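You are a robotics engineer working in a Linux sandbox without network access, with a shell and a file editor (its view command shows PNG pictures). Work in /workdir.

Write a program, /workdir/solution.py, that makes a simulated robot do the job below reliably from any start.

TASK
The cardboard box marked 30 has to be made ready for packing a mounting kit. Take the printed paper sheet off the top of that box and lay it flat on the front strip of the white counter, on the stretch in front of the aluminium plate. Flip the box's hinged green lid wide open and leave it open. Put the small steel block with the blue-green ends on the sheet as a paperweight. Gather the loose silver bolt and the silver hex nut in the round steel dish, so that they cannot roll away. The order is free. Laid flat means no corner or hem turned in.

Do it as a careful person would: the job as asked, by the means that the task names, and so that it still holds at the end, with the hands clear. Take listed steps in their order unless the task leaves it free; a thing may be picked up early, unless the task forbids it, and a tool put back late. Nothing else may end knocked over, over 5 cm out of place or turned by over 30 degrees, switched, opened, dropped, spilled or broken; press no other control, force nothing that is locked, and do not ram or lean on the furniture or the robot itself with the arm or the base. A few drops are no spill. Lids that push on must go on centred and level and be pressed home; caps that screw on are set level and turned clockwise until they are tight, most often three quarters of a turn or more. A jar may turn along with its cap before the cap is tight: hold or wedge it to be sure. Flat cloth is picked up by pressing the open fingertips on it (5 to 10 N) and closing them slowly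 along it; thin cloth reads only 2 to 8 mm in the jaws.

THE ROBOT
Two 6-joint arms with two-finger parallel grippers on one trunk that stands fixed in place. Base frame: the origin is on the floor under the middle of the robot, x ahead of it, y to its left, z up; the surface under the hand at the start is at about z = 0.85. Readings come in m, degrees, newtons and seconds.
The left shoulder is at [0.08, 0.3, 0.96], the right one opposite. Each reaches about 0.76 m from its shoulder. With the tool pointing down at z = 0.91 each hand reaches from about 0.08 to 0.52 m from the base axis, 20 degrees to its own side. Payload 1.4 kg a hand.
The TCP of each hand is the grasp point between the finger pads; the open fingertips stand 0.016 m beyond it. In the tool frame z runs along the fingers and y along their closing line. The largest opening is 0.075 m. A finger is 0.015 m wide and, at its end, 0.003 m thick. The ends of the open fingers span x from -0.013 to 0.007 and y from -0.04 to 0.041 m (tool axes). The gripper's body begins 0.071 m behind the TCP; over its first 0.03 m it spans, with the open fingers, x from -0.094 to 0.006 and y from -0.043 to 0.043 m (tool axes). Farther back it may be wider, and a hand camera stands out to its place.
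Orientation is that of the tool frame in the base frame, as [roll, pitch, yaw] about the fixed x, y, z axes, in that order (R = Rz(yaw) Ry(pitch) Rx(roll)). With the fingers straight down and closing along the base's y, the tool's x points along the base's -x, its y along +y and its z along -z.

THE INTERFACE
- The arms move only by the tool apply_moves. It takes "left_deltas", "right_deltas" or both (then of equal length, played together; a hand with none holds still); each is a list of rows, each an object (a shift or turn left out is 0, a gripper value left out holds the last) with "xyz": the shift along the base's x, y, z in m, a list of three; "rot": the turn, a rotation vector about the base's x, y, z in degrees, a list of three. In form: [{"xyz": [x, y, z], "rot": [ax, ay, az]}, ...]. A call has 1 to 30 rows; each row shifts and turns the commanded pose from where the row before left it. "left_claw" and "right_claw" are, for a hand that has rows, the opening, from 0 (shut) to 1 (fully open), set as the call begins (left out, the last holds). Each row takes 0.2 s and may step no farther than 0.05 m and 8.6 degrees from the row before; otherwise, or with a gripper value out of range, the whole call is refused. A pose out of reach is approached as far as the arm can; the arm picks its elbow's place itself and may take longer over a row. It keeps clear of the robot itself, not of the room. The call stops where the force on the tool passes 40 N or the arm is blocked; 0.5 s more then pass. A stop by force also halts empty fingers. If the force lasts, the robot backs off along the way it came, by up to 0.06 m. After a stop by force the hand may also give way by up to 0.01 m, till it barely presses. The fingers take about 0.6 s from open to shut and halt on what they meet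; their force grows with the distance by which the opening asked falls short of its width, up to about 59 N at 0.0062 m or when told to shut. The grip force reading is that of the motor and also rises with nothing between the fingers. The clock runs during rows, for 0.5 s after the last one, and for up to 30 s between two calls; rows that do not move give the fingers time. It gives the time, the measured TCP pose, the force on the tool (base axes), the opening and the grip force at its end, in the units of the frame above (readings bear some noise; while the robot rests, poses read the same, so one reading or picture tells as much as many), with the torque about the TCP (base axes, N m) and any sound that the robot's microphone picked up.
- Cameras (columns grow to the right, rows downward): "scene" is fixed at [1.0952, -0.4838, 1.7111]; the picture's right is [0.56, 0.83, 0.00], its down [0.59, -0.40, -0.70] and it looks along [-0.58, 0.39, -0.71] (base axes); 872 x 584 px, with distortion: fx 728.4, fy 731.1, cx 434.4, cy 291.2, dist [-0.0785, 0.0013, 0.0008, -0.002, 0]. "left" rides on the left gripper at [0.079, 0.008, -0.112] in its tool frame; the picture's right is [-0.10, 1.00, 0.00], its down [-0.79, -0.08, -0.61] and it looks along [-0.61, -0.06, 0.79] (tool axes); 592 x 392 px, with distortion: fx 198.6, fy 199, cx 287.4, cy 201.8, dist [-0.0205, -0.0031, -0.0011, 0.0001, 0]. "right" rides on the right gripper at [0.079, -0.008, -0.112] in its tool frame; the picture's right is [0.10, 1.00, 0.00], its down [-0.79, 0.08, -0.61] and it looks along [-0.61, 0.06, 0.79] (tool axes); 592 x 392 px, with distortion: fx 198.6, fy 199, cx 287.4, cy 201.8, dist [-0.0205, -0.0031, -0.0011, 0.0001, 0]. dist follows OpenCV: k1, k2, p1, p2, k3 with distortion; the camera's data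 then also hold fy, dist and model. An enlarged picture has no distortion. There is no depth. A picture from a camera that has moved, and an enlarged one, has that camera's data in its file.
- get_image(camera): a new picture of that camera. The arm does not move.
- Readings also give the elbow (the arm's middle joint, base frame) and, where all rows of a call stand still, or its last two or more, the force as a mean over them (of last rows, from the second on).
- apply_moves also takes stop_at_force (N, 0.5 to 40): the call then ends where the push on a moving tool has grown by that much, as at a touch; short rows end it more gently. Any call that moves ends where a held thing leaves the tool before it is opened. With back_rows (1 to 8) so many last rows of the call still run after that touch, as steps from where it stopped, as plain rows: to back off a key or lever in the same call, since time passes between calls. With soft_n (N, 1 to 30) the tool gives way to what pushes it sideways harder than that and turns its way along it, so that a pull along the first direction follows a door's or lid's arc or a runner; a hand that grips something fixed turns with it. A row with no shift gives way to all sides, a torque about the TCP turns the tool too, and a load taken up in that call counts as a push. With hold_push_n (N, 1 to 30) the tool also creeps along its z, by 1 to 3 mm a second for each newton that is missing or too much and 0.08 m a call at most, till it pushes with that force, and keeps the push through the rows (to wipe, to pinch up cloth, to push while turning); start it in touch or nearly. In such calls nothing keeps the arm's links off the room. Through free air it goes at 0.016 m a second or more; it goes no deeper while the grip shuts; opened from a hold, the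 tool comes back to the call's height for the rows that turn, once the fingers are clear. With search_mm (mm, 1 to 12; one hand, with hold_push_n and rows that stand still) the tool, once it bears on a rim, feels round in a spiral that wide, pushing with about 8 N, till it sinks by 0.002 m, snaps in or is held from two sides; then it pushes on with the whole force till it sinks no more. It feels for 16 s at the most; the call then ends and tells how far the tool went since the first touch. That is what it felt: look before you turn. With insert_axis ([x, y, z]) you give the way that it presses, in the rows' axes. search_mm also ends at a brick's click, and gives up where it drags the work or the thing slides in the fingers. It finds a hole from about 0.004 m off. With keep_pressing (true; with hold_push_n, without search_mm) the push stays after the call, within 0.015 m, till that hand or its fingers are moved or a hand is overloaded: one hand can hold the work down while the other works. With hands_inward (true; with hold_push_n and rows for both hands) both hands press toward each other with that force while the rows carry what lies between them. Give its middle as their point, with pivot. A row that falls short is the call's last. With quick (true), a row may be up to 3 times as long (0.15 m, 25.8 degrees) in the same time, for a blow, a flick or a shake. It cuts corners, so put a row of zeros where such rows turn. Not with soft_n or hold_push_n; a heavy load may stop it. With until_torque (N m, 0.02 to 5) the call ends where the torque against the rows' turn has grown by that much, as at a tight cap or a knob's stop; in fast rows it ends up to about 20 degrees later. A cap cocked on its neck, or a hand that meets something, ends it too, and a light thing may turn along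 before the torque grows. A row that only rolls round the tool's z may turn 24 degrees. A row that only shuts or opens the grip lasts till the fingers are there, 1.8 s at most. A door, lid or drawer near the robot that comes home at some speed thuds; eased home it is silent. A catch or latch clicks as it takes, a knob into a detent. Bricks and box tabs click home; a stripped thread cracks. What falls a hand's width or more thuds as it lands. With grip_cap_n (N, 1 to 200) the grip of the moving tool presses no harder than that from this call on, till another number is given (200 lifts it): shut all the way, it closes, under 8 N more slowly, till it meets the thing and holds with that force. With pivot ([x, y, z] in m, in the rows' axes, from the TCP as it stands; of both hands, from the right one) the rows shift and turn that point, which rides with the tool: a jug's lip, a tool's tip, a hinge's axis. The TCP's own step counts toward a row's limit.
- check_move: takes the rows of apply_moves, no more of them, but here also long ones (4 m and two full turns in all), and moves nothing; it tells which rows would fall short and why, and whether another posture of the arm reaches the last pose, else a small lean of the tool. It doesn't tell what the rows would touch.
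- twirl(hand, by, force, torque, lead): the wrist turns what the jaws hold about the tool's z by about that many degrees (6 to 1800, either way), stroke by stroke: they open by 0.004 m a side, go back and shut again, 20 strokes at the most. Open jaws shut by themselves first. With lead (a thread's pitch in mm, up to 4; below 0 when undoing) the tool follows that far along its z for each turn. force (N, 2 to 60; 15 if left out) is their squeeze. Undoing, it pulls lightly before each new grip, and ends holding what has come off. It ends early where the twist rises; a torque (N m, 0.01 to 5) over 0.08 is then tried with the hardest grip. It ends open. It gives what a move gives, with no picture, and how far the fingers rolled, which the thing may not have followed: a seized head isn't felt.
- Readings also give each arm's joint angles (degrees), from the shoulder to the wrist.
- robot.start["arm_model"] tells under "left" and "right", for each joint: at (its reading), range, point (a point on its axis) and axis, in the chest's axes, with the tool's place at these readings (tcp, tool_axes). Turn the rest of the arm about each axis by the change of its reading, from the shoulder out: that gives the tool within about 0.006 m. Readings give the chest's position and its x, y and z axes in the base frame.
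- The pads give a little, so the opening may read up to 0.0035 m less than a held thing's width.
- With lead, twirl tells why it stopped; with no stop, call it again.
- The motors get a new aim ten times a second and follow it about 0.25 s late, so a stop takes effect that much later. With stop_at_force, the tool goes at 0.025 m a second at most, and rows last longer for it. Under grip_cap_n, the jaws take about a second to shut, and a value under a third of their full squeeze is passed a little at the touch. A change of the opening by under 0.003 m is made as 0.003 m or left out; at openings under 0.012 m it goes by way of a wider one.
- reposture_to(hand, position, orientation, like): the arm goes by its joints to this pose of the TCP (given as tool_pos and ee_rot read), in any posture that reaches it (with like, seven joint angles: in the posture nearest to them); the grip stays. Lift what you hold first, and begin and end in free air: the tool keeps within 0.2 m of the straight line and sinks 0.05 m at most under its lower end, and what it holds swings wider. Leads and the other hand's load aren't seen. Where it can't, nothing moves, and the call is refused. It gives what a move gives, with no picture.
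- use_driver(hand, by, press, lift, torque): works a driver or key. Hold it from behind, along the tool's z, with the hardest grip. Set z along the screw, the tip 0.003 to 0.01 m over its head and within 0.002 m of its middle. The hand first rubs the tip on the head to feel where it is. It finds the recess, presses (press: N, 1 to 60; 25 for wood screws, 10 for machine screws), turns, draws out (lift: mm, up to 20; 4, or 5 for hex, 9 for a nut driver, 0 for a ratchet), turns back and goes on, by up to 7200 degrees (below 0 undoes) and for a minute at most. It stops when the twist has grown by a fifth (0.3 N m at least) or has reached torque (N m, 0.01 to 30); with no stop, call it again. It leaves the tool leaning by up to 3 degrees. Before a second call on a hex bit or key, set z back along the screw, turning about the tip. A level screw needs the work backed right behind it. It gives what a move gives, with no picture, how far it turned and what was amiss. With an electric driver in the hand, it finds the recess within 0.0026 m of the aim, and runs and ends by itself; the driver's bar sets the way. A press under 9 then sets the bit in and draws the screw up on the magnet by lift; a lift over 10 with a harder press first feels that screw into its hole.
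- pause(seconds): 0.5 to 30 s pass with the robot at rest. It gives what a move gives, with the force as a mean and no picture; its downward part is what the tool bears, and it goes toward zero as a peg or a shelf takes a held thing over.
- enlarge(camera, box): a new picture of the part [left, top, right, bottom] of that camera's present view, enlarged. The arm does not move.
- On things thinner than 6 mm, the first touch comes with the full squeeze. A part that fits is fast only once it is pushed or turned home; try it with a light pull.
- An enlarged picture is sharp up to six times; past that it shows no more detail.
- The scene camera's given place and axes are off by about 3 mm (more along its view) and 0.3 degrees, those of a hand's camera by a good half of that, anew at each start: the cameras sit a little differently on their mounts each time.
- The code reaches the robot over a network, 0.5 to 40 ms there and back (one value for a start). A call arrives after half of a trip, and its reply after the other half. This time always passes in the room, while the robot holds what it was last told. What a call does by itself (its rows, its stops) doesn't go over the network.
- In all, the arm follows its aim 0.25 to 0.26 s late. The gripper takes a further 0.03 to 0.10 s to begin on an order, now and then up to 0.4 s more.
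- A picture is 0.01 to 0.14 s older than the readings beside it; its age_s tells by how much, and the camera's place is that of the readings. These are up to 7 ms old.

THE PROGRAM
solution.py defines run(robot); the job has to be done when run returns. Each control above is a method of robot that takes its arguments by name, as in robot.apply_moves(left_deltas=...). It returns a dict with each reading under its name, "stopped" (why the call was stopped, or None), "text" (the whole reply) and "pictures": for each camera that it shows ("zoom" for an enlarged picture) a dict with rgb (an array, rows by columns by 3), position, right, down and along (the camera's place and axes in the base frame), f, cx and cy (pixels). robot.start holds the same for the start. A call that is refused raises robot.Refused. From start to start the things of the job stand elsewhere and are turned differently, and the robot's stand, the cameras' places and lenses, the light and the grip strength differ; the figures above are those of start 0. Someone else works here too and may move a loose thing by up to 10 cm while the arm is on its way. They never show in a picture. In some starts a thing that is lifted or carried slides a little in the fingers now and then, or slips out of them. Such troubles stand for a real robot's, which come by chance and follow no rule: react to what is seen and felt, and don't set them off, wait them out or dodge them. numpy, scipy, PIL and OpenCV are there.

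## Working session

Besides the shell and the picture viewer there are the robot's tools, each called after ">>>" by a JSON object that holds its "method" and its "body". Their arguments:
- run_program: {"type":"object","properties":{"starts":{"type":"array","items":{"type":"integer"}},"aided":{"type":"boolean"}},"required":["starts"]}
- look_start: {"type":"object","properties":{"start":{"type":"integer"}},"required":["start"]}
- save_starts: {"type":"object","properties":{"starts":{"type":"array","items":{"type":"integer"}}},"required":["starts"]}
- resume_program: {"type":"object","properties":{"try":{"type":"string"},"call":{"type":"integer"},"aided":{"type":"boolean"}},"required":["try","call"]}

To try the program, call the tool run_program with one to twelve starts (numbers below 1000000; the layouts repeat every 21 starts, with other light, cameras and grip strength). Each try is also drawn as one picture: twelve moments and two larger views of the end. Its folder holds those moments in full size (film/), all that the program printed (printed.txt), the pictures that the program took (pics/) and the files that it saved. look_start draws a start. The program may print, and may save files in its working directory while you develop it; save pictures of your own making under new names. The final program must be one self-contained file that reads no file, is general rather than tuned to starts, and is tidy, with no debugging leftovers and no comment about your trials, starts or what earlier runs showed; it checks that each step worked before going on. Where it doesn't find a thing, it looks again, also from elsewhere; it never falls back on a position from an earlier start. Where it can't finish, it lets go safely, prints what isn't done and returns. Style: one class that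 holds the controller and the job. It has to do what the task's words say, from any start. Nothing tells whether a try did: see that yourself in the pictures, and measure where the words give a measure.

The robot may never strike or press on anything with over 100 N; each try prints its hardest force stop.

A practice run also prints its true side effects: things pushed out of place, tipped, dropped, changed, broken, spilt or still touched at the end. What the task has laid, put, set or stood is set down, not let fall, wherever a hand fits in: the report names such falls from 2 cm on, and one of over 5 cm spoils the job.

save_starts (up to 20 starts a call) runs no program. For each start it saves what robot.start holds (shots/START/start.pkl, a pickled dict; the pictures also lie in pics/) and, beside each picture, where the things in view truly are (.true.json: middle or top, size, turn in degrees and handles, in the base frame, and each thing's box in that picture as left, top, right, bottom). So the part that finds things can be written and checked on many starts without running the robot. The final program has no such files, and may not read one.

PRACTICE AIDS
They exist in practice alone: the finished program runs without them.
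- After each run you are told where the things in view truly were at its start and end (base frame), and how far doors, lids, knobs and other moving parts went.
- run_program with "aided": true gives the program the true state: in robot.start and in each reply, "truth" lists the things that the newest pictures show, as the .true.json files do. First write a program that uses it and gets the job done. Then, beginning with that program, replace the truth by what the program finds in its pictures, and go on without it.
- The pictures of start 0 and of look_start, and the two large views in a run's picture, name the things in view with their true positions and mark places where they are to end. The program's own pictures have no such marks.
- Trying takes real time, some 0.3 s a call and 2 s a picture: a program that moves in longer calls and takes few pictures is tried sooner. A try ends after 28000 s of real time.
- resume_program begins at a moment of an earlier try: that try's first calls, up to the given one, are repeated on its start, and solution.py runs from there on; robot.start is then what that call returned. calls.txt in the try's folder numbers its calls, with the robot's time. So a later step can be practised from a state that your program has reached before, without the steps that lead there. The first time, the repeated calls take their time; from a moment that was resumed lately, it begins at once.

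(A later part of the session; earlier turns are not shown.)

```bash
cd /workdir && ls && wc -l job.py && cat tmp/wrap.py && cat lg.sh && sed -n 1,330p job.py
```

```text
__pycache__
cams.py
collect.py
core.py
dev.py
devjob.py
ed.py
exp.py
exp2.py
faults.py
job.py
last.sh
lg.sh
lib.py
mont.py
pics
runs
see.py
shots
sm.py
solution.py
start0
t_al.py
t_align.py
t_block.py
t_dish.py
t_edge.py
t_fit.py
t_fit2.py
t_front.py
t_ortho.py
t_over.py
t_parts.py
t_plan.py
t_plan2.py
t_rect.py
t_spot.py
t_wide.py
tmp
vw.py
1165 job.py
import sys; sys.path.insert(0,'/workdir')
import devjob,job
def run(robot): devjob.main(robot)
#!/bin/bash
# lg.sh run from to [pattern to drop]
awk -v a=$2 -v b=$3 '{n=substr($1,2)+0; if(n>=a&&n<=b)print}' runs/$1*/log.txt | grep -Ev "${4:-^$}" | sed 's/  */ /g'
"""Make the box marked 30 ready for packing: bolt and nut into the dish, sheet onto the counter,
lid wide open, block onto the sheet.

Poses are 4 x 4 matrices in the base frame, in metres; angles are in degrees. A thing's own x axis
points away from the robot when it stands square to it.
"""
from contextlib import suppress
from functools import partial
from types import SimpleNamespace

import cv2
import numpy as np
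from scipy import ndimage
from scipy.spatial.transform import Rotation

HANDS = ("left", "right")
SIDE = {"left": 1, "right": -1}
MOTORS, ELBOW = [0, 1, 3, 4, 5, 6], 2
TRIES = (4, 2, 0)

AHEAD, LEFT, UP = np.eye(3)
FULL = 0.075
TIP = np.array([0.0, 0.0, 0.016])
PINCH = np.array([0.0, 0.0, 0.012])

COUNTER = 0.85
DISH_FLOOR, RIM = 0.864, 0.892
BOX_TOP = 0.917
BOX_DEPTH = 0.111
SHEET_DEPTH, SHEET_WIDTH = 0.107, 0.165
OVERHANG, BITE = 0.036, 0.02
CLEAR = 0.038
# The part of the counter's front strip before the plate: least and greatest x and y, from the box's first place.
STRETCH = np.array([[-0.365, -0.215], [-0.115, 0.1]])
AJAR, WIDE_OPEN = 25, 153
AWKWARD = 75


# ---------------------------------------------------------------------------------------- geometry

def turn(axis, degrees):
    """Rotation matrices about an axis."""
    cross, angles = np.cross(np.eye(3), axis), np.radians(degrees)[..., None, None]
    return np.eye(3) + np.sin(angles) * cross + (1 - np.cos(angles)) * (cross @ cross)


def attitude(yaw, pitch, roll=0.0, lean=0.0):
    """Tool axes: fingers pitched from straight down toward the bearing yaw, leant sideways, and rolled."""
    return turn(UP, yaw) @ turn(AHEAD, lean) @ turn(-LEFT, pitch) @ np.diag([-1, 1, -1]) @ turn(UP, roll)


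def frame(place=(0, 0, 0), axes=np.eye(3), anchor=(0, 0, 0)):
    """Poses with these axes whose own point anchor lies at place."""
    origin = place - axes @ anchor
    pose = np.zeros(origin.shape[:-1] + (4, 4))
    pose[..., :3, :3], pose[..., :3, 3], pose[..., 3, 3] = axes, origin, 1
    return pose


def moved(pose, shift=(0, 0, 0), spin=np.eye(3)):
    """Poses shifted along the base's axes and turned on the spot."""
    return frame(pose[..., :3, 3] + shift, spin @ pose[..., :3, :3])


def outside(pose, points):
    """Points of a pose's own frame, in the base frame."""
    return np.asarray(points) @ pose[:3, :3].T + pose[:3, 3]


def spread(poses, points):
    """The same points of many poses' own frames, in the base frame."""
    return points @ np.swapaxes(poses[..., :3, :3], -1, -2) + poses[..., None, :3, 3]


def inside(pose, points):
    """Points of the base frame, in a pose's own frame."""
    return (np.asarray(points) - pose[:3, 3]) @ pose[:3, :3]


def heading(pose):
    return np.degrees(np.arctan2(pose[1, 0], pose[0, 0]))


def wrap(angles, period):
    """Angles brought as near to zero as whole periods allow."""
    return (angles + period / 2) % period - period / 2


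def apart(pose, other):
    """The level distance between two poses."""
    return np.linalg.norm(pose[:2, 3] - other[:2, 3])


def lattice(*ranges):
    """All combinations of the given values, one to a row."""
    return np.stack(np.meshgrid(*ranges, indexing="ij"), -1).reshape(-1, len(ranges)).astype(float)


def fingers(opening):
    """Points on the two fingers, in the tool frame."""
    across, through, back = lattice(np.linspace(0, 1, 4), [0, 1], [0, 0.1, 0.25, 0.5, 0.75, 1]).T
    finger = np.column_stack([0.005 - across * (0.011 + 0.083 * back ** 1.2),
                              opening / 2 + through * (0.003 + 0.02 * back), TIP[2] - 0.081 * back])
    return finger, finger * [1, -1, 1]


def standing(places, axes, opening):
    """Tool poses that pinch at these places, with the lowest fingertip as high as they are."""
    lowest = ((np.vstack(fingers(opening)) - PINCH) @ axes[..., 2, :, None]).min(-2)
    return frame(places - lowest * UP, axes, PINCH)


CIRCLE = turn(UP, np.arange(0, 360, 15))[:, :, 0]
PALM = lattice(np.linspace(-0.094, 0.006, 5), np.linspace(-0.043, 0.043, 4), [-0.071, -0.1])
HAND_CAMERA = np.vstack([lattice([0.096], [-0.03, 0.03], [-0.099]), lattice([0.06, 0.11], [-0.03, 0.03], [-0.12])])
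WRIST = np.vstack([0.042 * CIRCLE[::3] + [-0.044, 0, z] for z in (-0.14, -0.19)])
LINE_OF_SIGHT = np.linspace([0.079, 0, -0.112], PINCH, 10)


# ---------------------------------------------------------------------------- what things look like

def artwork(width, height, bars, discs=()):
    """Log brightness of a printed face, a pixel to the millimetre, from bars and discs of some darkness."""
    ink = np.zeros((4 * height, 4 * width), np.float32)
    for left, top, right, bottom, darkness in bars:
        ink[round(4 * top):round(4 * bottom), round(4 * left):round(4 * right)] = darkness
    for column, row, radius, darkness in discs:
        cv2.circle(ink, (round(4 * column), round(4 * row)), round(4 * radius), darkness, -1)
    return np.log(1 - cv2.resize(ink, (width, height), interpolation=cv2.INTER_AREA))


SHEET_PRINT = artwork(165, 107, [
    (8.5, 8, 35.5, 13.5, .36), (38.5, 8, 52.5, 13.5, .36), (55.5, 8, 80.5, 13.5, .36), (83, 8, 106.5, 13.5, .36),
    (121.5, 9, 156.5, 13, .2), (8.5, 19.75, 157, 20.5, .7), (8.5, 91.5, 121, 95, .15),
    (13.25, 38.25, 77, 49.25, .7), (23.25, 49, 67.25, 67.75, .7), (13.75, 38.75, 76.5, 48.75, .08),
    (23.75, 48, 66.75, 67.25, .08), (34.25, 49.75, 56.25, 67.75, .7), (34.75, 50.25, 55.75, 68, 0),
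    (37, 52.5, 53.5, 76, .65), (12, 75.75, 78, 76.5, .7), (11, 76.5, 77, 80, .1),
    (110, 28.5, 140, 32.5, .3), (110, 34, 143.5, 38, .3), (110, 46.5, 147, 50.5, .3),
    (110, 52.5, 144.5, 56.5, .3), (110, 65, 149, 69, .3), (110, 71, 155, 75, .3)],
    [(102.5, 33.2, 4.5, .55), (102.5, 51.5, 4.5, .55), (102.5, 69.7, 4.5, .55)])
FRONT_PRINT = artwork(168, 61, [
    (0, 0, 45.5, 61, .6), (45.5, 0, 47.5, 61, .2), (13.5, 9, 33.5, 16, .45), (9, 27, 37.5, 44.5, .15),
    (9, 30.5, 18, 41, .45), (22, 27, 24, 44.5, .6), (28, 30.5, 34, 41, .6), (56, 12.5, 93, 20.5, .27),
    (97, 12.5, 132, 20.5, .27), (55.5, 26.5, 132.5, 31, .12), (56, 45.5, 104.5, 51.5, .15),
    (121, 38, 161.5, 56.5, -.08), (123.5, 39, 157.5, 52, .25), (125, 52, 156, 55, .15)])
LID_PRINT = artwork(180, 123, [(6, 6, 174, 117, .6), (45, 68, 135, 78, .35), (49, 88.5, 131, 93.5, .45)],
                    [(90, 38.5, 17, .15), (90, 38.5, 15.75, .6), (85.5, 38.5, 5, .25), (94.5, 38.5, 5, .25)])
BOX_FRONT = frame([-BOX_DEPTH / 2, 0, -0.0305], turn(LEFT, -90))

# The height of a part's middle; its convex pieces, bare and blue-green; the yaws in which it looks different;
# the score at which a find is sure; the width at which it is gripped, and the opening of the fingers round it.
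PARTS = {
    "nut": SimpleNamespace(
        middle=0.004, bare=[np.vstack([0.0086 * CIRCLE + z * UP for z in (-0.004, 0.004)])], teal=[],
        yaws=[0], sure=0.56, width=0.017, opening=0.045),
    "bolt": SimpleNamespace(
        middle=0.007, bare=[lattice([-0.029, 0.022], [-0.004, 0.004], [-0.004, 0.003]),
                            lattice([0.022, 0.029], [-0.0075, 0.0075], [-0.005, 0.008])], teal=[],
        yaws=range(0, 360, 5), sure=0.54, width=0.010, opening=0.04),
    "block": SimpleNamespace(
        middle=0.010, bare=[lattice([-0.0165, 0.0165], [-0.0235, 0.0235], [-0.002, 0.009])],
        teal=[lattice([0.0165 * end, 0.0235 * end], [-0.016, 0.016], [-0.009, 0.007]) for end in (-1, 1)],
        yaws=range(0, 180, 4), sure=0.46, width=0.047, opening=FULL),
}
# Half the length, half the width and the height of what the hands have to keep clear of.
BULK = {"nut": (0.009, 0.009, 0.008), "bolt": (0.029, 0.008, 0.017), "block": (0.025, 0.024, 0.019),
        "box": (BOX_DEPTH / 2, 0.084, BOX_TOP - COUNTER)}
SHEET_CORNERS = lattice([-SHEET_DEPTH / 2, SHEET_DEPTH / 2], [-SHEET_WIDTH / 2, SHEET_WIDTH / 2], [0])
OUTLINES = {"box": lattice([-BOX_DEPTH / 2, BOX_DEPTH / 2], [-0.084, 0.084], [COUNTER - BOX_TOP, 0.002]),
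            "dish": np.vstack([0.074 * CIRCLE, 0.066 * CIRCLE + (COUNTER - RIM) * UP])}


# ------------------------------------------------------------------------------------------- vision

def ranked(finds):
    """Pairs of a score and a pose, best first."""
    return sorted(finds, key=lambda each: -each[0])


def lens(picture):
    """The 3 x 4 projection of a picture."""
    inner = [[picture["f"], 0, picture["cx"]], [0, picture["f"], picture["cy"]], [0, 0, 1]]
    axes = np.array([picture["right"], picture["down"], picture["along"]])
    return inner @ np.column_stack([axes, -axes @ picture["position"]])


def project(projection, points):
    spots = np.asarray(points) @ projection[:, :3].T + projection[:, 3]
    return spots[..., :2] / np.maximum(spots[..., 2:], 1e-3)


def develop(rgb, projection, hidden):
    """A view: brightness, sharp edges and tint of a picture, each blank where it is hidden."""
    rgb = rgb.astype(np.float32) + 10
    grey = np.log(rgb.mean(2))
    bright = grey >= np.percentile(grey, 70)
    relief = np.exp((grey - np.median(grey[bright])) / 2)
    relief = cv2.GaussianBlur(relief, (0, 0), 0.8) - cv2.GaussianBlur(relief, (0, 0), 4)
    steps = [250 * cv2.Sobel(relief, -1, *order) for order in ((1, 0), (0, 1))]
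    floor = max(13, 4 * np.median(np.hypot(*steps)[bright]))
    edges = np.float32(cv2.Canny(*np.int16(steps), floor, 2 * floor, L2gradient=True) > 0)
    edges = np.minimum(1, 2.5 * cv2.GaussianBlur(edges, (0, 0), 0.7))
    tint = np.log(cv2.GaussianBlur(rgb, (0, 0), 1) / np.median(rgb[bright], 0))
    grey[hidden] = edges[hidden] = tint[hidden] = np.nan
    return SimpleNamespace(grey=grey, edges=edges, tint=tint, projection=projection,
                           eye=-np.linalg.solve(projection[:, :3], projection[:, 3]))


def rectify(image, view, pose, shape, grain):
    """The x-y plane of a pose as a picture with x up and y to the left; NaN where it is not seen."""
    rows, columns = shape
    grid = grain * np.array([[0, -1, (rows - 1) / 2], [-1, 0, (columns - 1) / 2], [0, 0, 0], [0, 0, 1 / grain]])
    return cv2.warpPerspective(image, view.projection @ pose @ grid, (columns, rows),
                               flags=cv2.INTER_LINEAR | cv2.WARP_INVERSE_MAP, borderValue=[np.nan] * 3)


def peak(scores, pose, grain):
    """The highest score in a rectified map round a pose, and the pose at which it lies."""
    offset = (np.array(scores.shape) - 1) / 2 - np.unravel_index(scores.argmax(), scores.shape)
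    return scores.max(), pose @ frame([*(grain * offset), 0])


def slopes(image, blur, cap=0.25):
    """Smoothed gradients, capped so that no single strong edge rules."""
    steps = np.dstack([cv2.Sobel(image, -1, *order, ksize=1) for order in ((1, 0), (0, 1))])
    steps = cv2.GaussianBlur(np.nan_to_num(steps, copy=False), (0, 0), blur)
    return steps / np.sqrt(np.square(steps).sum(2, keepdims=True) + np.float32(cap / blur) ** 2)


def fit(view, art, placed, doubt, rounds, seed=0):
    """The score and parameters at which a print, in the pose placed(parameters), best matches a view."""
    random, doubt = np.random.default_rng(seed), np.array(doubt, float)
    mean, scatter = 0 * doubt, np.diag(doubt ** 2)

    def likeness(parameters):
        seen = slopes(rectify(view.grey, view, placed(parameters), art.shape, 0.001), blur)
        return np.vdot(seen, model) / np.sqrt(np.vdot(seen, seen) * np.vdot(model, model) + 1e-6)

    for blur in np.geomspace(5, 1.2, rounds):
        model = slopes(art, blur)
        tries = random.multivariate_normal(mean, scatter, 20 * len(doubt))
        scores = [likeness(each) - 0.002 * np.sum((each / doubt) ** 2) for each in tries]
        best = tries[np.argsort(scores)[-len(tries) // 6:]]
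        scatter = 0.3 * scatter + 0.7 * (best - mean).T @ (best - mean) / len(best)
        mean = best.mean(0)
    return likeness(mean), mean


def spot_print(view, art, planes, radii, sway):
    """Score and pose of a print within radii of the origin of one of some planes, or by about a share sway off it."""
    model = slopes(cv2.resize(art, None, fx=0.5, fy=0.5, interpolation=cv2.INTER_AREA), 1.5)
    shape, found = model.shape[:2] + 2 * np.int32(np.divide(radii, 0.002)), []
    for plane in planes:
        seen = slopes(rectify(view.grey, view, plane, shape, 0.002), 1.5) + np.float32(0.03)
        found.append(peak(cv2.matchTemplate(seen, model, cv2.TM_CCORR_NORMED), plane, 0.002))
    rough = ranked(found)[0][1]
    directions = np.column_stack([rough[:3, :2], rough[:3, 3] - view.eye])

    def placed(change):
        return moved(rough, directions @ change[:3], turn(UP, change[3]))

    score, change = fit(view, art, placed, [0.002, 0.002, sway, 2], 10)
    return score, placed(change)


def spot_top(view, art, centre, radius, sway):
    """Score and pose of a print that lies level near a centre."""
    score, pose = spot_print(view, art, frame(centre, turn(UP, np.arange(0, 360, 6))), radius, sway)
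    return score, moved(pose, (centre[2] - pose[2, 3]) * UP)


def spot_front(view, centre, radius, sway):
    """Score and pose of the box near a centre, by the print on its front."""
    depths, yaws = lattice(np.arange(-radius, radius + 0.005, 0.01), range(-24, 25, 6)).T
    fronts = frame(centre + np.outer(depths, AHEAD), turn(UP, yaws)) @ BOX_FRONT
    score, front = spot_print(view, FRONT_PRINT, fronts, (0.024, radius), sway)
    box = front @ np.linalg.inv(BOX_FRONT)
    return score, moved(box, (BOX_TOP - box[2, 3]) * UP)


def spot_rim(view, centre, radius, scales):
    """Score and pose of the dish's round rim near a centre; its size in the picture tells how far away it is."""
    level, span = frame([*centre[:2], RIM]), 2 * int(radius / 0.0015) + 121
    steps = slopes(rectify(view.grey, view, level, (span, span), 0.0015), 0.7, 0.06) @ [1, 1j]
    seen = np.float32(np.dstack([(steps ** 2).real, (steps ** 2).imag]))
    offsets, found = np.add.outer(1j * np.arange(-60, 61), np.arange(-60, 61)), []
    for scale in scales:
        ring = np.exp(2j * np.angle(offsets) - (np.abs(offsets) - 49 * scale) ** 2 / 2)
        model = np.float32(np.dstack([ring.real, ring.imag]) / np.abs(ring).sum())
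        score, pose = peak(cv2.matchTemplate(seen, model, cv2.TM_CCORR), level, 0.0015)
        found.append((score, frame(view.eye + (pose[:3, 3] - view.eye) / scale)))
    return ranked(found)[0]


def twist_of(kind, angle):
    """How much of an angle by which a part is turned matters to the fingers."""
    return 0 if kind == "nut" else wrap(angle, 90 if kind == "block" else 180)


def spot_part(view, kind, centre, radius, scales, expected=None):
    """Scores and poses, best first, of what has a part's shape and colours and lies on plain ground near a centre.

    With an expected heading, only finds that are turned much like that count.
    """
    part, grain = PARTS[kind], 0.001 if radius < 0.1 else 0.0015
    yaws = [yaw for yaw in part.yaws if expected is None or abs(twist_of(kind, yaw - expected)) < 28]
    level = frame(centre + part.middle * UP)
    size = 2 * int((1.5 * BULK[kind][0] + 0.014) / grain) + 1
    span = 2 * int(radius / grain) + size
    edges = np.nan_to_num(rectify(view.edges, view, level, (2 * span, 2 * span), grain / 2)) > 0.4
    edges = cv2.morphologyEx(np.uint8(edges), cv2.MORPH_CLOSE, np.ones((round(0.007 / grain) | 1,) * 2))
    gaps = ndimage.label(1 - edges)[0]
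    solid = edges | (np.bincount(gaps.ravel())[gaps] * (grain / 2) ** 2 < 4 * BULK[kind][0] * BULK[kind][1])
    tint = np.nan_to_num(rectify(view.tint, view, level, (span, span), grain))
    seen = np.dstack([cv2.resize(np.float32(solid), (span, span), interpolation=cv2.INTER_AREA),
                      np.clip((tint[..., 1:].min(2) - tint[..., 0] - 0.25) / 0.2, 0, 1)])

    eye, tried, maps = view.eye - level[:3, 3], lattice(yaws, scales), []
    for yaw, scale in tried:
        pieces = [(scale * piece @ turn(UP, yaw).T - eye, 1 + (index >= len(part.bare)))
                  for index, piece in enumerate(part.bare + part.teal)]
        drawn = np.zeros((size, size), np.uint8)
        for rays, colour in sorted(pieces, key=lambda each: -np.linalg.norm(each[0].mean(0)[:2])):
            pixels = size // 2 - (eye - rays * eye[2] / rays[:, 2:])[:, 1::-1] / grain
            cv2.fillConvexPoly(drawn, cv2.convexHull(np.int32(8 * pixels + 0.5)), colour, shift=3)
        away = grain * cv2.distanceTransform(np.uint8(drawn == 0), cv2.DIST_L2, 3)
        whole, bare, teal, border = (area / max(area.sum(), 1) for area in (
            drawn > 0, drawn == 1, drawn == 2, (away > grain) & (away < 0.008)))
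        outline = 0.4 * whole - 0.35 * border if part.teal else whole - 1.5 * border
        model = np.dstack([outline, 0.7 * teal - 0.1 * bare - 2 * border])
```

```bash
cd /workdir && sed -n 330,760p job.py
```

```text
        model = np.dstack([outline, 0.7 * teal - 0.1 * bare - 2 * border])
        maps.append(cv2.matchTemplate(seen, np.float32(model), cv2.TM_CCORR))
    scores, choices = np.max(maps, 0), np.argmax(maps, 0)
    peaks = np.argwhere((scores == ndimage.maximum_filter(scores, size // 2)) & (scores > 0.2))
    places = centre + grain * (len(scores) // 2 - peaks) @ [AHEAD, LEFT]
    return ranked(zip(scores[tuple(peaks.T)], frame(places, turn(UP, tried[choices[tuple(peaks.T)], 0]))))


def hinged(box, angle):
    """The lid's pose at an angle: origin on the hinge, free edge along -x, outer side along z."""
    return box @ frame([BOX_DEPTH / 2, 0, 0], turn(LEFT, angle))


def lid_angle(view, box):
    """How far the lid stands open, by where its green outside, its brown inside and its white flap show."""
    red, green, blue = np.moveaxis(view.tint, 2, 0)
    looks = (green - red > 0.2) & (green - blue > -0.03), red - blue > 0.1, (green > -0.4) & (np.abs(red - blue) < 0.1)
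    votes = [np.where(np.isnan(red), 0, 2 * each - 1) for each in looks]

    def support(angle):
        lid, drawn = hinged(box, angle), np.zeros(red.shape, np.uint8)
        eye, flap = inside(lid, view.eye), min(0.02, BOX_DEPTH * np.radians(angle))
        for corners, colour in ((lattice([-BOX_DEPTH, 0], [-0.08, 0.08], [0]), 1 if eye[2] > 0 else 2),
                                (lattice([-BOX_DEPTH], [-0.08, 0.08], [-flap, 0]), 3 if eye[0] < -BOX_DEPTH else 2)):
            cv2.fillConvexPoly(drawn, cv2.convexHull(np.int32(project(view.projection, outside(lid, corners)))), colour)
        return sum(each[drawn == colour].sum() for colour, each in enumerate(votes, 1))

    return max(range(0, 166, 3), key=support)


# ------------------------------------------------------------------------------------------ the job

class Job:
    """The controller and the job. A step that goes wrong raises RuntimeError and is begun afresh."""

    def __init__(self, robot):
        self.robot = robot
        self.now = dict(robot.start)
        self.error = {hand: np.eye(4) for hand in HANDS}
        self.aim = {hand: self.pose(hand) for hand in HANDS}
        self.opening = dict.fromkeys(HANDS, FULL)
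        self.mount = {hand: lens(robot.start["pictures"][hand]) @ self.pose(hand) for hand in HANDS}
        self.busy = set(HANDS)
        self.held = {}
        self.things = {}
        self.blanks = {kind: [] for kind in PARTS}
        self.lost = set()
        self.lid = self.catches = self.acts = 0
        self.bend = 55
        self.random = np.random.default_rng(0)
        self.bench = None

    # --- arms

    def reading(self, hand):
        axes = Rotation.from_euler("xyz", self.now[hand + "_ee_rot"], degrees=True).as_matrix()
        return frame(np.array(self.now[hand + "_tool_pos"]), axes)

    def pose(self, hand):
        """Where the tool is: its reading, corrected by what has been seen and felt."""
        return moved(self.reading(hand), self.error[hand][:3, 3], self.error[hand][:3, :3])

    def correct(self, hand, shift, spin=np.eye(3)):
        self.error[hand] = moved(self.error[hand], shift, spin)
        self.aim[hand] = moved(self.aim[hand], shift, spin)

    def forward(self, hand, joints):
        """Tool poses and Jacobians for rows of joint angles."""
        model, chest = self.robot.start["arm_model"][hand], np.array(self.now["chest position"])
        spin, shift, points, axes = np.tile(np.eye(3), (len(joints), 1, 1)), 0, [], []
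        for angles, motor in zip(joints.T, MOTORS):
            point, axis = model["point"][motor] + chest, np.array(model["axis"][motor])
            points.append(spin @ point + shift)
            axes.append(spin @ axis)
            spin = spin @ turn(axis, angles - model["at"][motor])
            shift = points[-1] - spin @ point
        place, points, axes = spin @ (model["tcp"] + chest) + shift, np.stack(points, 1), np.stack(axes, 1)
        jacobian = np.concatenate([np.cross(axes, place[:, None] - points), 0.2 * axes], 2).transpose(0, 2, 1)
        return frame(place, spin @ Rotation.from_matrix(np.transpose(model["tool_axes"])).as_matrix()), jacobian

    def inverse(self, hand, poses):
        """Joint angles for rows of tool poses, and which of them are within easy reach."""
        limits = np.array(self.robot.start["arm_model"][hand]["range"])[MOTORS].T
        low, high = limits + [[5, 5, 30, 5, 10, 5], [-5, -5, -15, -5, -10, -5]]
        joints = np.tile([0.0, 30.0, 90.0, 20.0, 90.0, 0.0], (len(poses), 1))
        for _ in range(20):
            reached, jacobian = self.forward(hand, joints)
            twist = Rotation.from_matrix(poses[:, :3, :3] @ reached[:, :3, :3].transpose(0, 2, 1)).as_rotvec()
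            error = np.hstack([(poses - reached)[:, :3, 3], 0.2 * twist])
            flipped = jacobian.transpose(0, 2, 1)
            damped = jacobian @ flipped + 1e-4 * np.eye(6)
            step = np.degrees(flipped @ np.linalg.solve(damped, error[..., None]))[..., 0]
            joints = np.clip(joints + step / np.maximum(1, np.abs(step).max(1, keepdims=True) / 25), low, high)
        return joints, np.linalg.norm(error, axis=1) < 1e-3

    def follow(self, hand, poses, step=0.02, opening=None):
        """Lead the commanded pose through poses, at most step to a row."""
        rows, last = [], self.aim[hand]
        for pose in poses:
            shift = (pose - last)[:3, 3]
            twist = Rotation.from_matrix(pose[:3, :3] @ last[:3, :3].T).as_rotvec(degrees=True)
            count = int(np.ceil(max(np.linalg.norm(shift) / step, np.linalg.norm(twist) / min(8, 400 * step), 1e-6)))
            twist = twist @ self.error[hand][:3, :3]
            rows += [{"xyz": (shift / count).tolist(), "rot": (twist / count).tolist()}] * count
            last = pose
        self.opening[hand] = self.opening[hand] if opening is None else opening
        self.busy.add(hand)
        for first in range(0, len(rows), 30):
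            reply = self.robot.apply_moves(**{hand + "_deltas": rows[first:first + 30],
                                              hand + "_claw": self.opening[hand] / FULL})
            self.now.update(reply)
            if reply["stopped"] or "out of reach" in reply["text"]:
                self.aim[hand] = self.pose(hand)
                raise RuntimeError(f"the {hand} hand was stopped ({reply['stopped'] or 'out of reach'})")
        self.aim[hand] = last

    def nudge(self, hand, shift, step=0.01):
        self.follow(hand, [moved(self.aim[hand], shift)], step)

    def grip(self, hand, opening):
        """Set the fingers and return the width at which they come to rest."""
        self.follow(hand, [self.aim[hand]] * 4, opening=opening)
        return self.now[hand + "_opening"]

    def track(self, hand, poses, step=0.01):
        """Go through poses one at a time, and make up for the sag and friction of the joints as they show."""
        lead = np.zeros(3)
        for pose in poses:
            self.follow(hand, [moved(pose, lead)], step)
            lead = np.clip(lead + 0.8 * (pose - self.pose(hand))[:3, 3], -0.018, 0.018)

    def touch(self, hand, depth, slant=0 * UP):
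        """Lower the hand, with some slant, until it sinks no more; by depth at the most."""
        heights = [self.pose(hand)[2, 3]]
        while len(heights) < 4 or heights[-3] - heights[-1] > 0.0018:
            if heights[0] - heights[-1] > depth:
                raise RuntimeError(f"the {hand} hand felt nothing under it")
            self.nudge(hand, 0.004 * (slant - UP))
            heights.append(self.pose(hand)[2, 3])

    def relax(self, hand, rise=0.0):
        """Take the pressure off the hand without sliding it."""
        self.nudge(hand, (self.pose(hand) - self.aim[hand])[:3, 3] + rise * UP, 0.008)

    # --- keeping clear of things

    def relief(self, points, skip):
        """The height of what stands on the counter at these points, with sloping skirts for safety."""
        shapes = []
        for kind, pose in self.things.items():
            x, y, _ = np.moveaxis(np.abs(inside(pose, points)), -1, 0)
            if kind == "dish":
                shapes.append((np.abs(np.hypot(x, y) - 0.067) - 0.008, RIM - COUNTER))
            elif kind in BULK and kind not in skip:
                top = BOX_TOP if kind == "box" else pose[2, 3] + BULK[kind][2]
                shapes.append((np.maximum(x - BULK[kind][0], y - BULK[kind][1]), top - COUNTER))
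        if self.bench is not None and "box" not in skip:
            # The plate and the laptops begin abreast of the box's front; the tool rack stands to its right.
            x, y, _ = np.moveaxis(inside(self.bench, points), -1, 0)
            shapes += [(-0.06 - x, 0.015), (np.maximum(-0.02 - x, y + 0.125), 0.25)]
        return np.max([0 * points[..., 0]] + [height * np.clip(1 - away / 0.012, 0, 1) for away, height in shapes], 0)

    def room(self, poses, opening, skip=(), load=0.0):
        """How far the hand and its load, of that radius, or else its line of sight, clear all but the bare counter."""
        body = np.vstack([PALM, HAND_CAMERA, WRIST, *fingers(opening)])
        reach = (poses @ [*TIP, 1])[..., None, :3] + load * CIRCLE if load else spread(poses, LINE_OF_SIGHT)
        points = np.concatenate([spread(poses, body), reach], -2)
        ground = self.relief(points, skip)
        bare = (ground == 0) & (np.arange(ground.shape[-1]) >= len(PALM) + len(HAND_CAMERA) + len(WRIST))
        return np.where(bare, 1, points[..., 2] - COUNTER - ground).min(-1)

    def rate(self, hand, ways, opening, skip=(), load=0.0):
        """A cost for each of some options; ways holds a row of poses for every stage that they pass."""
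        ways = np.array(ways)
        joints, reachable = self.inverse(hand, ways.reshape(-1, 4, 4))
        reachable = reachable.reshape(ways.shape[:2]).all(0)
        stretch = np.maximum(0, self.bend - joints[:, ELBOW].reshape(ways.shape[:2]).min(0))
        costs = np.where(reachable, 1.2 * stretch, np.inf)
        room = self.room(ways[:, reachable], opening, skip, load).min(0)
        costs[reachable] += np.where(room < -0.07, np.inf, 2000 * np.maximum(0, 0.018 - room))
        return costs

    def travel(self, hand, goal, opening=None):
        """Go to a pose by the joints, rising over whatever is in the way as far as the arm reaches."""
        start, end = self.inverse(hand, np.array([self.aim[hand], goal]))[0]
        shares = np.linspace(0, 1, int(np.abs(end - start).max() / 3) + 2)[:, None]
        path = self.forward(hand, start + shares * (end - start))[0]
        held = [self.held[hand]] if hand in self.held else []
        load = BULK[held[0]][0] if held else 0
        lifts = np.clip(CLEAR - self.room(path, self.opening[hand], held, load), 0, 0.1)
        path = moved(path, np.outer(ndimage.maximum_filter1d(lifts, 5), UP))
        self.follow(hand, [*self.forward(hand, self.inverse(hand, path)[0])[0], goal], 0.04, opening)

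    def withdraw(self):
        """Take the hands straight back from the gear, then out of the way and out of the picture."""
        for hand in sorted(self.busy):
            depth = 0 if self.bench is None else max(0, inside(self.bench, self.aim[hand][:3, 3])[0] + 0.1)
            for shift in (0.03 * UP, 0.03 * UP - depth * AHEAD):
                with suppress(RuntimeError):
                    self.nudge(hand, shift, 0.025)
            self.travel(hand, frame([0.27, 0.36 * SIDE[hand], 1.03], attitude(16 * SIDE[hand], 25)))
            self.error[hand] = np.eye(4)
            self.aim[hand] = self.pose(hand)
            self.busy.remove(hand)

    def let_go(self):
        """Set whatever is still held down on the counter, and open the fingers."""
        for hand, kind in list(self.held.items()):
            if kind in PARTS and self.now[hand + "_opening"] > 0.003:
                with suppress(RuntimeError):
                    self.carry(hand, self.free_places(kind, np.maximum(self.aim[hand][:2, 3], [0.4, -1])), 0.03)
                with suppress(RuntimeError):
                    self.touch(hand, 0.2)
                    self.relax(hand)
            self.lost.add(self.held.pop(hand))
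            self.grip(hand, min(FULL, self.now[hand + "_opening"] + 0.015))

    # --- looking

    def look(self, camera, point, radius, screens=()):
        """A view of what lies within radius of a point; blank behind the camera's own hand and these convex screens."""
        wide = self.robot.start["pictures"][camera]
        size = np.array(wide["rgb"].shape[1::-1])
        projection = self.mount[camera] @ np.linalg.inv(self.pose(camera)) if camera in HANDS else lens(wide)
        share = np.clip(2 * radius * wide["f"] / max(projection[2] @ [*point, 1], 0.01) / size[1], 1 / 6, 1)
        corner = np.clip(project(projection, point) - share * size / 2, 0, (1 - share) * size)
        box = [int(value) for value in (*corner, *(corner + share * size))]
        picture = self.robot.enlarge(camera=camera, box=box)["pictures"]["zoom"]
        projection, hidden = lens(picture), np.zeros(picture["rgb"].shape[:2], np.uint8)
        if camera in HANDS:
            projection = projection @ self.reading(camera) @ np.linalg.inv(self.pose(camera))
            body = [*fingers(self.now[camera + "_opening"]), PALM]
            screens = [*screens, *(outside(self.pose(camera), piece) for piece in body)]
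        for screen in screens:
            padded = (screen[:, None] + 0.003 * lattice(*[(-1, 1)] * 3)).reshape(-1, 3)
            if (padded @ projection[2, :3] + projection[2, 3]).min() > 0.005:
                cv2.fillConvexPoly(hidden, cv2.convexHull(np.int32(project(projection, padded))), 1)
        return develop(picture["rgb"], projection, hidden > 0)

    def glimpse(self, camera, kind, centre, radius, expected=None):
        """Scores and poses, best first, of what looks like a thing within radius of a centre."""
        centre = np.array([*centre[:2], {"dish": RIM, "box": BOX_TOP}.get(kind, centre[2])])
        if kind in PARTS:
            screens = [outside(self.things[other], outline) for other, outline in OUTLINES.items()
                       if camera == "scene" and other in self.things and (centre[2] < DISH_FLOOR or other != "dish")]
            view = self.look(camera, centre + 0.007 * UP, radius + 0.025, screens)
            scales = [0.86, 0.93, 1, 1.08, 1.16] if camera in HANDS else [1]
            return spot_part(view, kind, centre, radius, scales, expected)
        view, sway = self.look(camera, centre, radius + 0.08), 0.04 if camera in HANDS else 1e-4
        if kind == "dish":
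            return [spot_rim(view, centre, radius, np.arange(0.84, 1.17, 0.02) if camera in HANDS else [1])]
        if kind == "sheet":
            levels = COUNTER + 0.001, BOX_TOP + 0.001
            return ranked(spot_top(view, SHEET_PRINT, [*centre[:2], z], radius, sway) for z in levels)
        if camera in HANDS:
            return [spot_front(view, centre, radius, sway)]
        return ranked(spot_top(view, art, centre, radius, sway) for art in (SHEET_PRINT, LID_PRINT))

    def sight(self, camera, kind, radius, least=0.45):
        """Look for a thing within radius of its last place; note where it is and tell whether it was seen."""
        known = self.things[kind]
        if kind in PARTS and camera in HANDS:
            finds = [(score - 3 * apart(pose, known), pose)
                     for score, pose in self.glimpse(camera, kind, known[:3, 3], radius, heading(known))]
        else:
            # The block and the rack may hide so much of the sheet's print that its place has to speak for it.
            finds = [(score + 0.15 * (kind == "sheet" and np.linalg.norm((pose - known)[:3, 3]) < 0.03), pose)
                     for score, pose in self.glimpse(camera, kind, known[:3, 3], radius)]
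        score, self.things[kind] = ranked([(least, known), *finds])[0]
        for part in filter(self.in_dish, PARTS if kind == "dish" else ()):
            self.things[part] = moved(self.things[part], (self.things[kind] - known)[:3, 3] * [1, 1, 0])
        return score > least

    def lookouts(self, kind):
        """Cameras, places and radii to search with; a hand is taken to its lookout before it is named."""
        middle = np.array([*(self.bench[:2, 3] if self.bench is not None else (0.65, 0)), COUNTER])
        middle -= {"box": 0, "sheet": 0.13}.get(kind, 0.17) * AHEAD
        for lanes in [[0.08, -0.26, 0.38]] if kind in PARTS else ([0], [-0.28], [0.28], [-0.56], [0.56]):
            yield "scene", [middle + y * LEFT for y in lanes], 0.19
        if kind == "sheet":
            self.travel(self.box_hand(), self.over_box(), FULL)
            yield self.box_hand(), [self.things["box"][:3, 3]], 0.06
        centres = [middle + y * LEFT for y in (-0.1, -0.3, -0.5, 0.1, 0.3, 0.5)]
        if kind in self.lost and kind in PARTS and "dish" in self.things:
            centres.insert(0, np.array([*self.things["dish"][:2, 3], DISH_FLOOR]))
        for centre in centres:
            hand = "left" if centre[1] > 0 else "right"
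            if self.busy - {hand}:
                self.withdraw()
            self.travel(hand, frame([min(centre[0], 0.5), centre[1], 0.98], attitude(self.bearing(hand, centre), 30)))
            yield hand, [centre], 0.05 if centre[2] > COUNTER else 0.13

    def misses(self, kind, pose):
        """How often a hand has gone for a part at this pose in vain."""
        return sum(apart(pose, spot) < 0.02 for spot in self.blanks[kind])

    def credible(self, kind, finds):
        """Finds, best first, with less trust in those on other parts, among the gear or where a hand found nothing."""
        def doubt(pose):
            if kind not in PARTS:
                return 0
            taken = any(np.all(np.abs(inside(self.things[other], pose[:3, 3])) < np.add(BULK[other], 0.005))
                        for other in PARTS if other != kind and other in self.things)
            on_strip = -0.34 < inside(self.bench, pose[:3, 3])[0] < -0.075
            return 0.3 * taken + 0.15 * (not on_strip) + 0.1 * self.misses(kind, pose)

        return ranked((score - doubt(pose), pose) for score, pose in finds)

    def find(self, kind):
        """Look for a thing where it was last seen, then all along the counter, then from above it."""
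        radius, sure = (0.03, PARTS[kind].sure) if kind in PARTS else (0.11, 0.52)
        if kind in self.things and self.sight("scene", kind, radius, sure):
            return self.things[kind]
        self.things.pop(kind, None)
        finds = [(0, None)]
        for camera, centres, radius in self.lookouts(kind):
            rough = [each for centre in centres for each in self.glimpse(camera, kind, centre, radius)]
            rough = self.credible(kind, rough)
            close = [each for score, pose in rough[:3] if score > max(0.2, rough[0][0] - 0.2)
                     for each in self.glimpse(camera, kind, pose[:3, 3], 0.015)[:1]]
            finds = ranked(finds + self.credible(kind, close))
            if finds[0][0] > sure:
                break
        self.withdraw()
        if finds[0][0] < sure - 0.07:
            raise RuntimeError(f"the {kind} is nowhere to be seen")
        self.things[kind] = finds[0][1]
        return self.things[kind]

    def align(self, hand):
        """Match a hand's view to the print on the box's front: correct the box's place, the hand's height and tilt."""
        pose, front = self.pose(hand), self.things["box"] @ BOX_FRONT
        view = self.look(hand, outside(self.things["box"], [-0.05, 0.015 * SIDE[hand], -0.02]), 0.11)

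        def changes(parameters):
            x, y, yaw, z, roll, pitch = parameters
            return moved(front, [x, y, 0], turn(UP, yaw)), z * UP, turn(AHEAD, roll) @ turn(LEFT, pitch)

        def placed(parameters):
            face, *error = changes(parameters)
            return pose @ np.linalg.inv(moved(pose, *error)) @ face

        for seed in range(4):
            score, parameters = fit(view, FRONT_PRINT, placed, [0.012, 0.012, 3, 0.008, 2, 2], 24, seed)
            if score > 0.45 - 0.03 * seed:
                break
        else:
            self.sight(hand, "box", 0.11, 0.52)
            raise RuntimeError("the box is not where it was")
        face, *error = changes(parameters)
        self.correct(hand, *error)
        for kind in ["box", "sheet"] if self.sheet_on_box() else ["box"]:
            self.things[kind] = face @ np.linalg.inv(front) @ self.things[kind]

    # --- picking and placing

    def bearing(self, hand, places):
        """The direction in which places lie from a shoulder."""
        offset = places - np.add(self.robot.start["arm_model"][hand]["point"][0], self.now["chest position"])
        return np.degrees(np.arctan2(offset[..., 1], offset[..., 0]))

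    def plan_drops(self, hand, kind, grasps, goals, tilts=(0,)):
        """For each grasp, the cost and pose of the best way to set the part down; goals: x, y, z, cost."""
        index, goal, twist, tilt = lattice(range(len(grasps)), range(len(goals)), (0, -25, 25), tilts).astype(int).T
        places = goals[goal, :3]
        swing = (turn(UP, self.bearing(hand, places) + twist) @ turn(-LEFT, tilt)
                 @ turn(UP, -self.bearing(hand, grasps[index, :3, 3])))
        drops = standing(places, swing @ grasps[index, :3, :3], PARTS[kind].width)
        costs = self.rate(hand, [drops, moved(drops, 0.07 * UP)], PARTS[kind].width + 0.012, [kind], BULK[kind][0])
        costs = (costs + goals[goal, 3] + 0.1 * np.abs(twist) + 4 * tilt).reshape(len(grasps), -1)
        return costs.min(1), drops.reshape(len(grasps), -1, 4, 4)[range(len(grasps)), costs.argmin(1)]

    def plan_grasp(self, kind, goals):
        """The cost, the hand and the pose with which a part is best picked up and taken to one of the goals."""
        thing, opening = self.things[kind], PARTS[kind].opening
        yaws = {"nut": range(0, 360, 15), "bolt": np.add.outer((0, 180), range(-24, 25, 12)).ravel(),
                "block": range(0, 360, 90)}[kind]
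        yaw, pitch, lean = lattice(yaws, range(0, 45, 5), range(-30, 31, 10) if kind == "bolt" else [0]).T
        grasps = standing(thing[:3, 3], attitude(heading(thing) + yaw, pitch, 0, lean), opening)
        askew = np.abs(wrap(yaw, 180)) * {"nut": 0, "bolt": 0.7, "block": 0.2}[kind]
        plans = []
        for hand in HANDS:
            costs = self.rate(hand, [grasps, moved(grasps, 0.07 * UP), moved(grasps, 0.015 * AHEAD)], opening, [kind])
            costs += (1.3 if kind == "nut" else 1) * pitch + 1.2 * np.abs(lean) + askew
            # A part that has got away once is taken in some other way.
            costs += 20 * (kind in self.lost) * self.random.random(len(costs))
            costs += 0.05 * np.abs(wrap(heading(thing) + yaw - self.bearing(hand, thing[:3, 3]), 360))
            options = [index for index in np.argsort(costs)[:40] if costs[index] < np.inf]
            if options:
                costs = costs[options] + self.plan_drops(hand, kind, grasps[options], goals)[0]
                plans.append((costs.min(), hand, grasps[options[costs.argmin()]]))
        return min(plans, default=(np.inf, None, None), key=lambda plan: plan[0])

    def straddle(self, hand, kind, grasp):
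        """Bring the open fingers down round a part, steering by the hand's camera."""
        part, planned = PARTS[kind], self.things[kind]
        clear, leeway = (0.02 + BULK[kind][2]) * UP, min(0.04 + 0.015 * self.misses(kind, planned), 0.07)

        def aim_again():
            """The grasp as it has last been seen, and what the hand misses it by, along and across the fingers."""
            twist = twist_of(kind, heading(self.things[kind]) - heading(planned))
            if abs(twist) > 20 or apart(planned, self.things[kind]) > leeway + 0.01:
                self.blanks[kind].append(planned)
                raise RuntimeError(f"the {kind} has been moved")
            axes = turn(UP, twist) @ grasp[:3, :3]
            # A leaning hand takes the part nearer to its lower finger, so that the upper one comes down behind it.
            goal = standing(self.things[kind][:3, 3] + axes[2, 1] * axes[:, 1] * [0.009, 0.009, 0], axes, part.opening)
            # An arm that is nearly straight feels forces that are not there.
            if self.bend < 75 and self.inverse(hand, moved(goal, clear)[None])[0][0, ELBOW] < 36:
                self.bend += 10
                raise RuntimeError(f"the {kind} lies too far out for this grasp")
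            return goal, np.abs((goal - self.pose(hand))[:3, 3] @ turn(UP, heading(goal)))[:2]

        self.travel(hand, moved(grasp, 0.07 * UP), part.opening)
        goal, lead = grasp, 0
        for _ in range(3):
            self.follow(hand, [moved(goal, clear)], 0.012)
            if not self.sight(hand, kind, leeway, 0.37):
                self.blanks[kind].append(self.things.pop(kind))
                raise RuntimeError(f"the {kind} is not where it was")
            goal, miss = aim_again()
            if np.all(miss < [0.018, 0.012]):
                break
        for _ in range(5):
            self.follow(hand, [moved(goal, lead + clear), moved(goal, lead + 0.008 * UP)], 0.012)
            self.touch(hand, 0.045)
            self.correct(hand, (goal - self.pose(hand))[2, 3] * UP)
            self.sight(hand, kind, 0.03, 0.53)
            goal, miss = aim_again()
            if np.all(miss < [0.004 if kind == "nut" else 0.009, 0.006]):
                return
```

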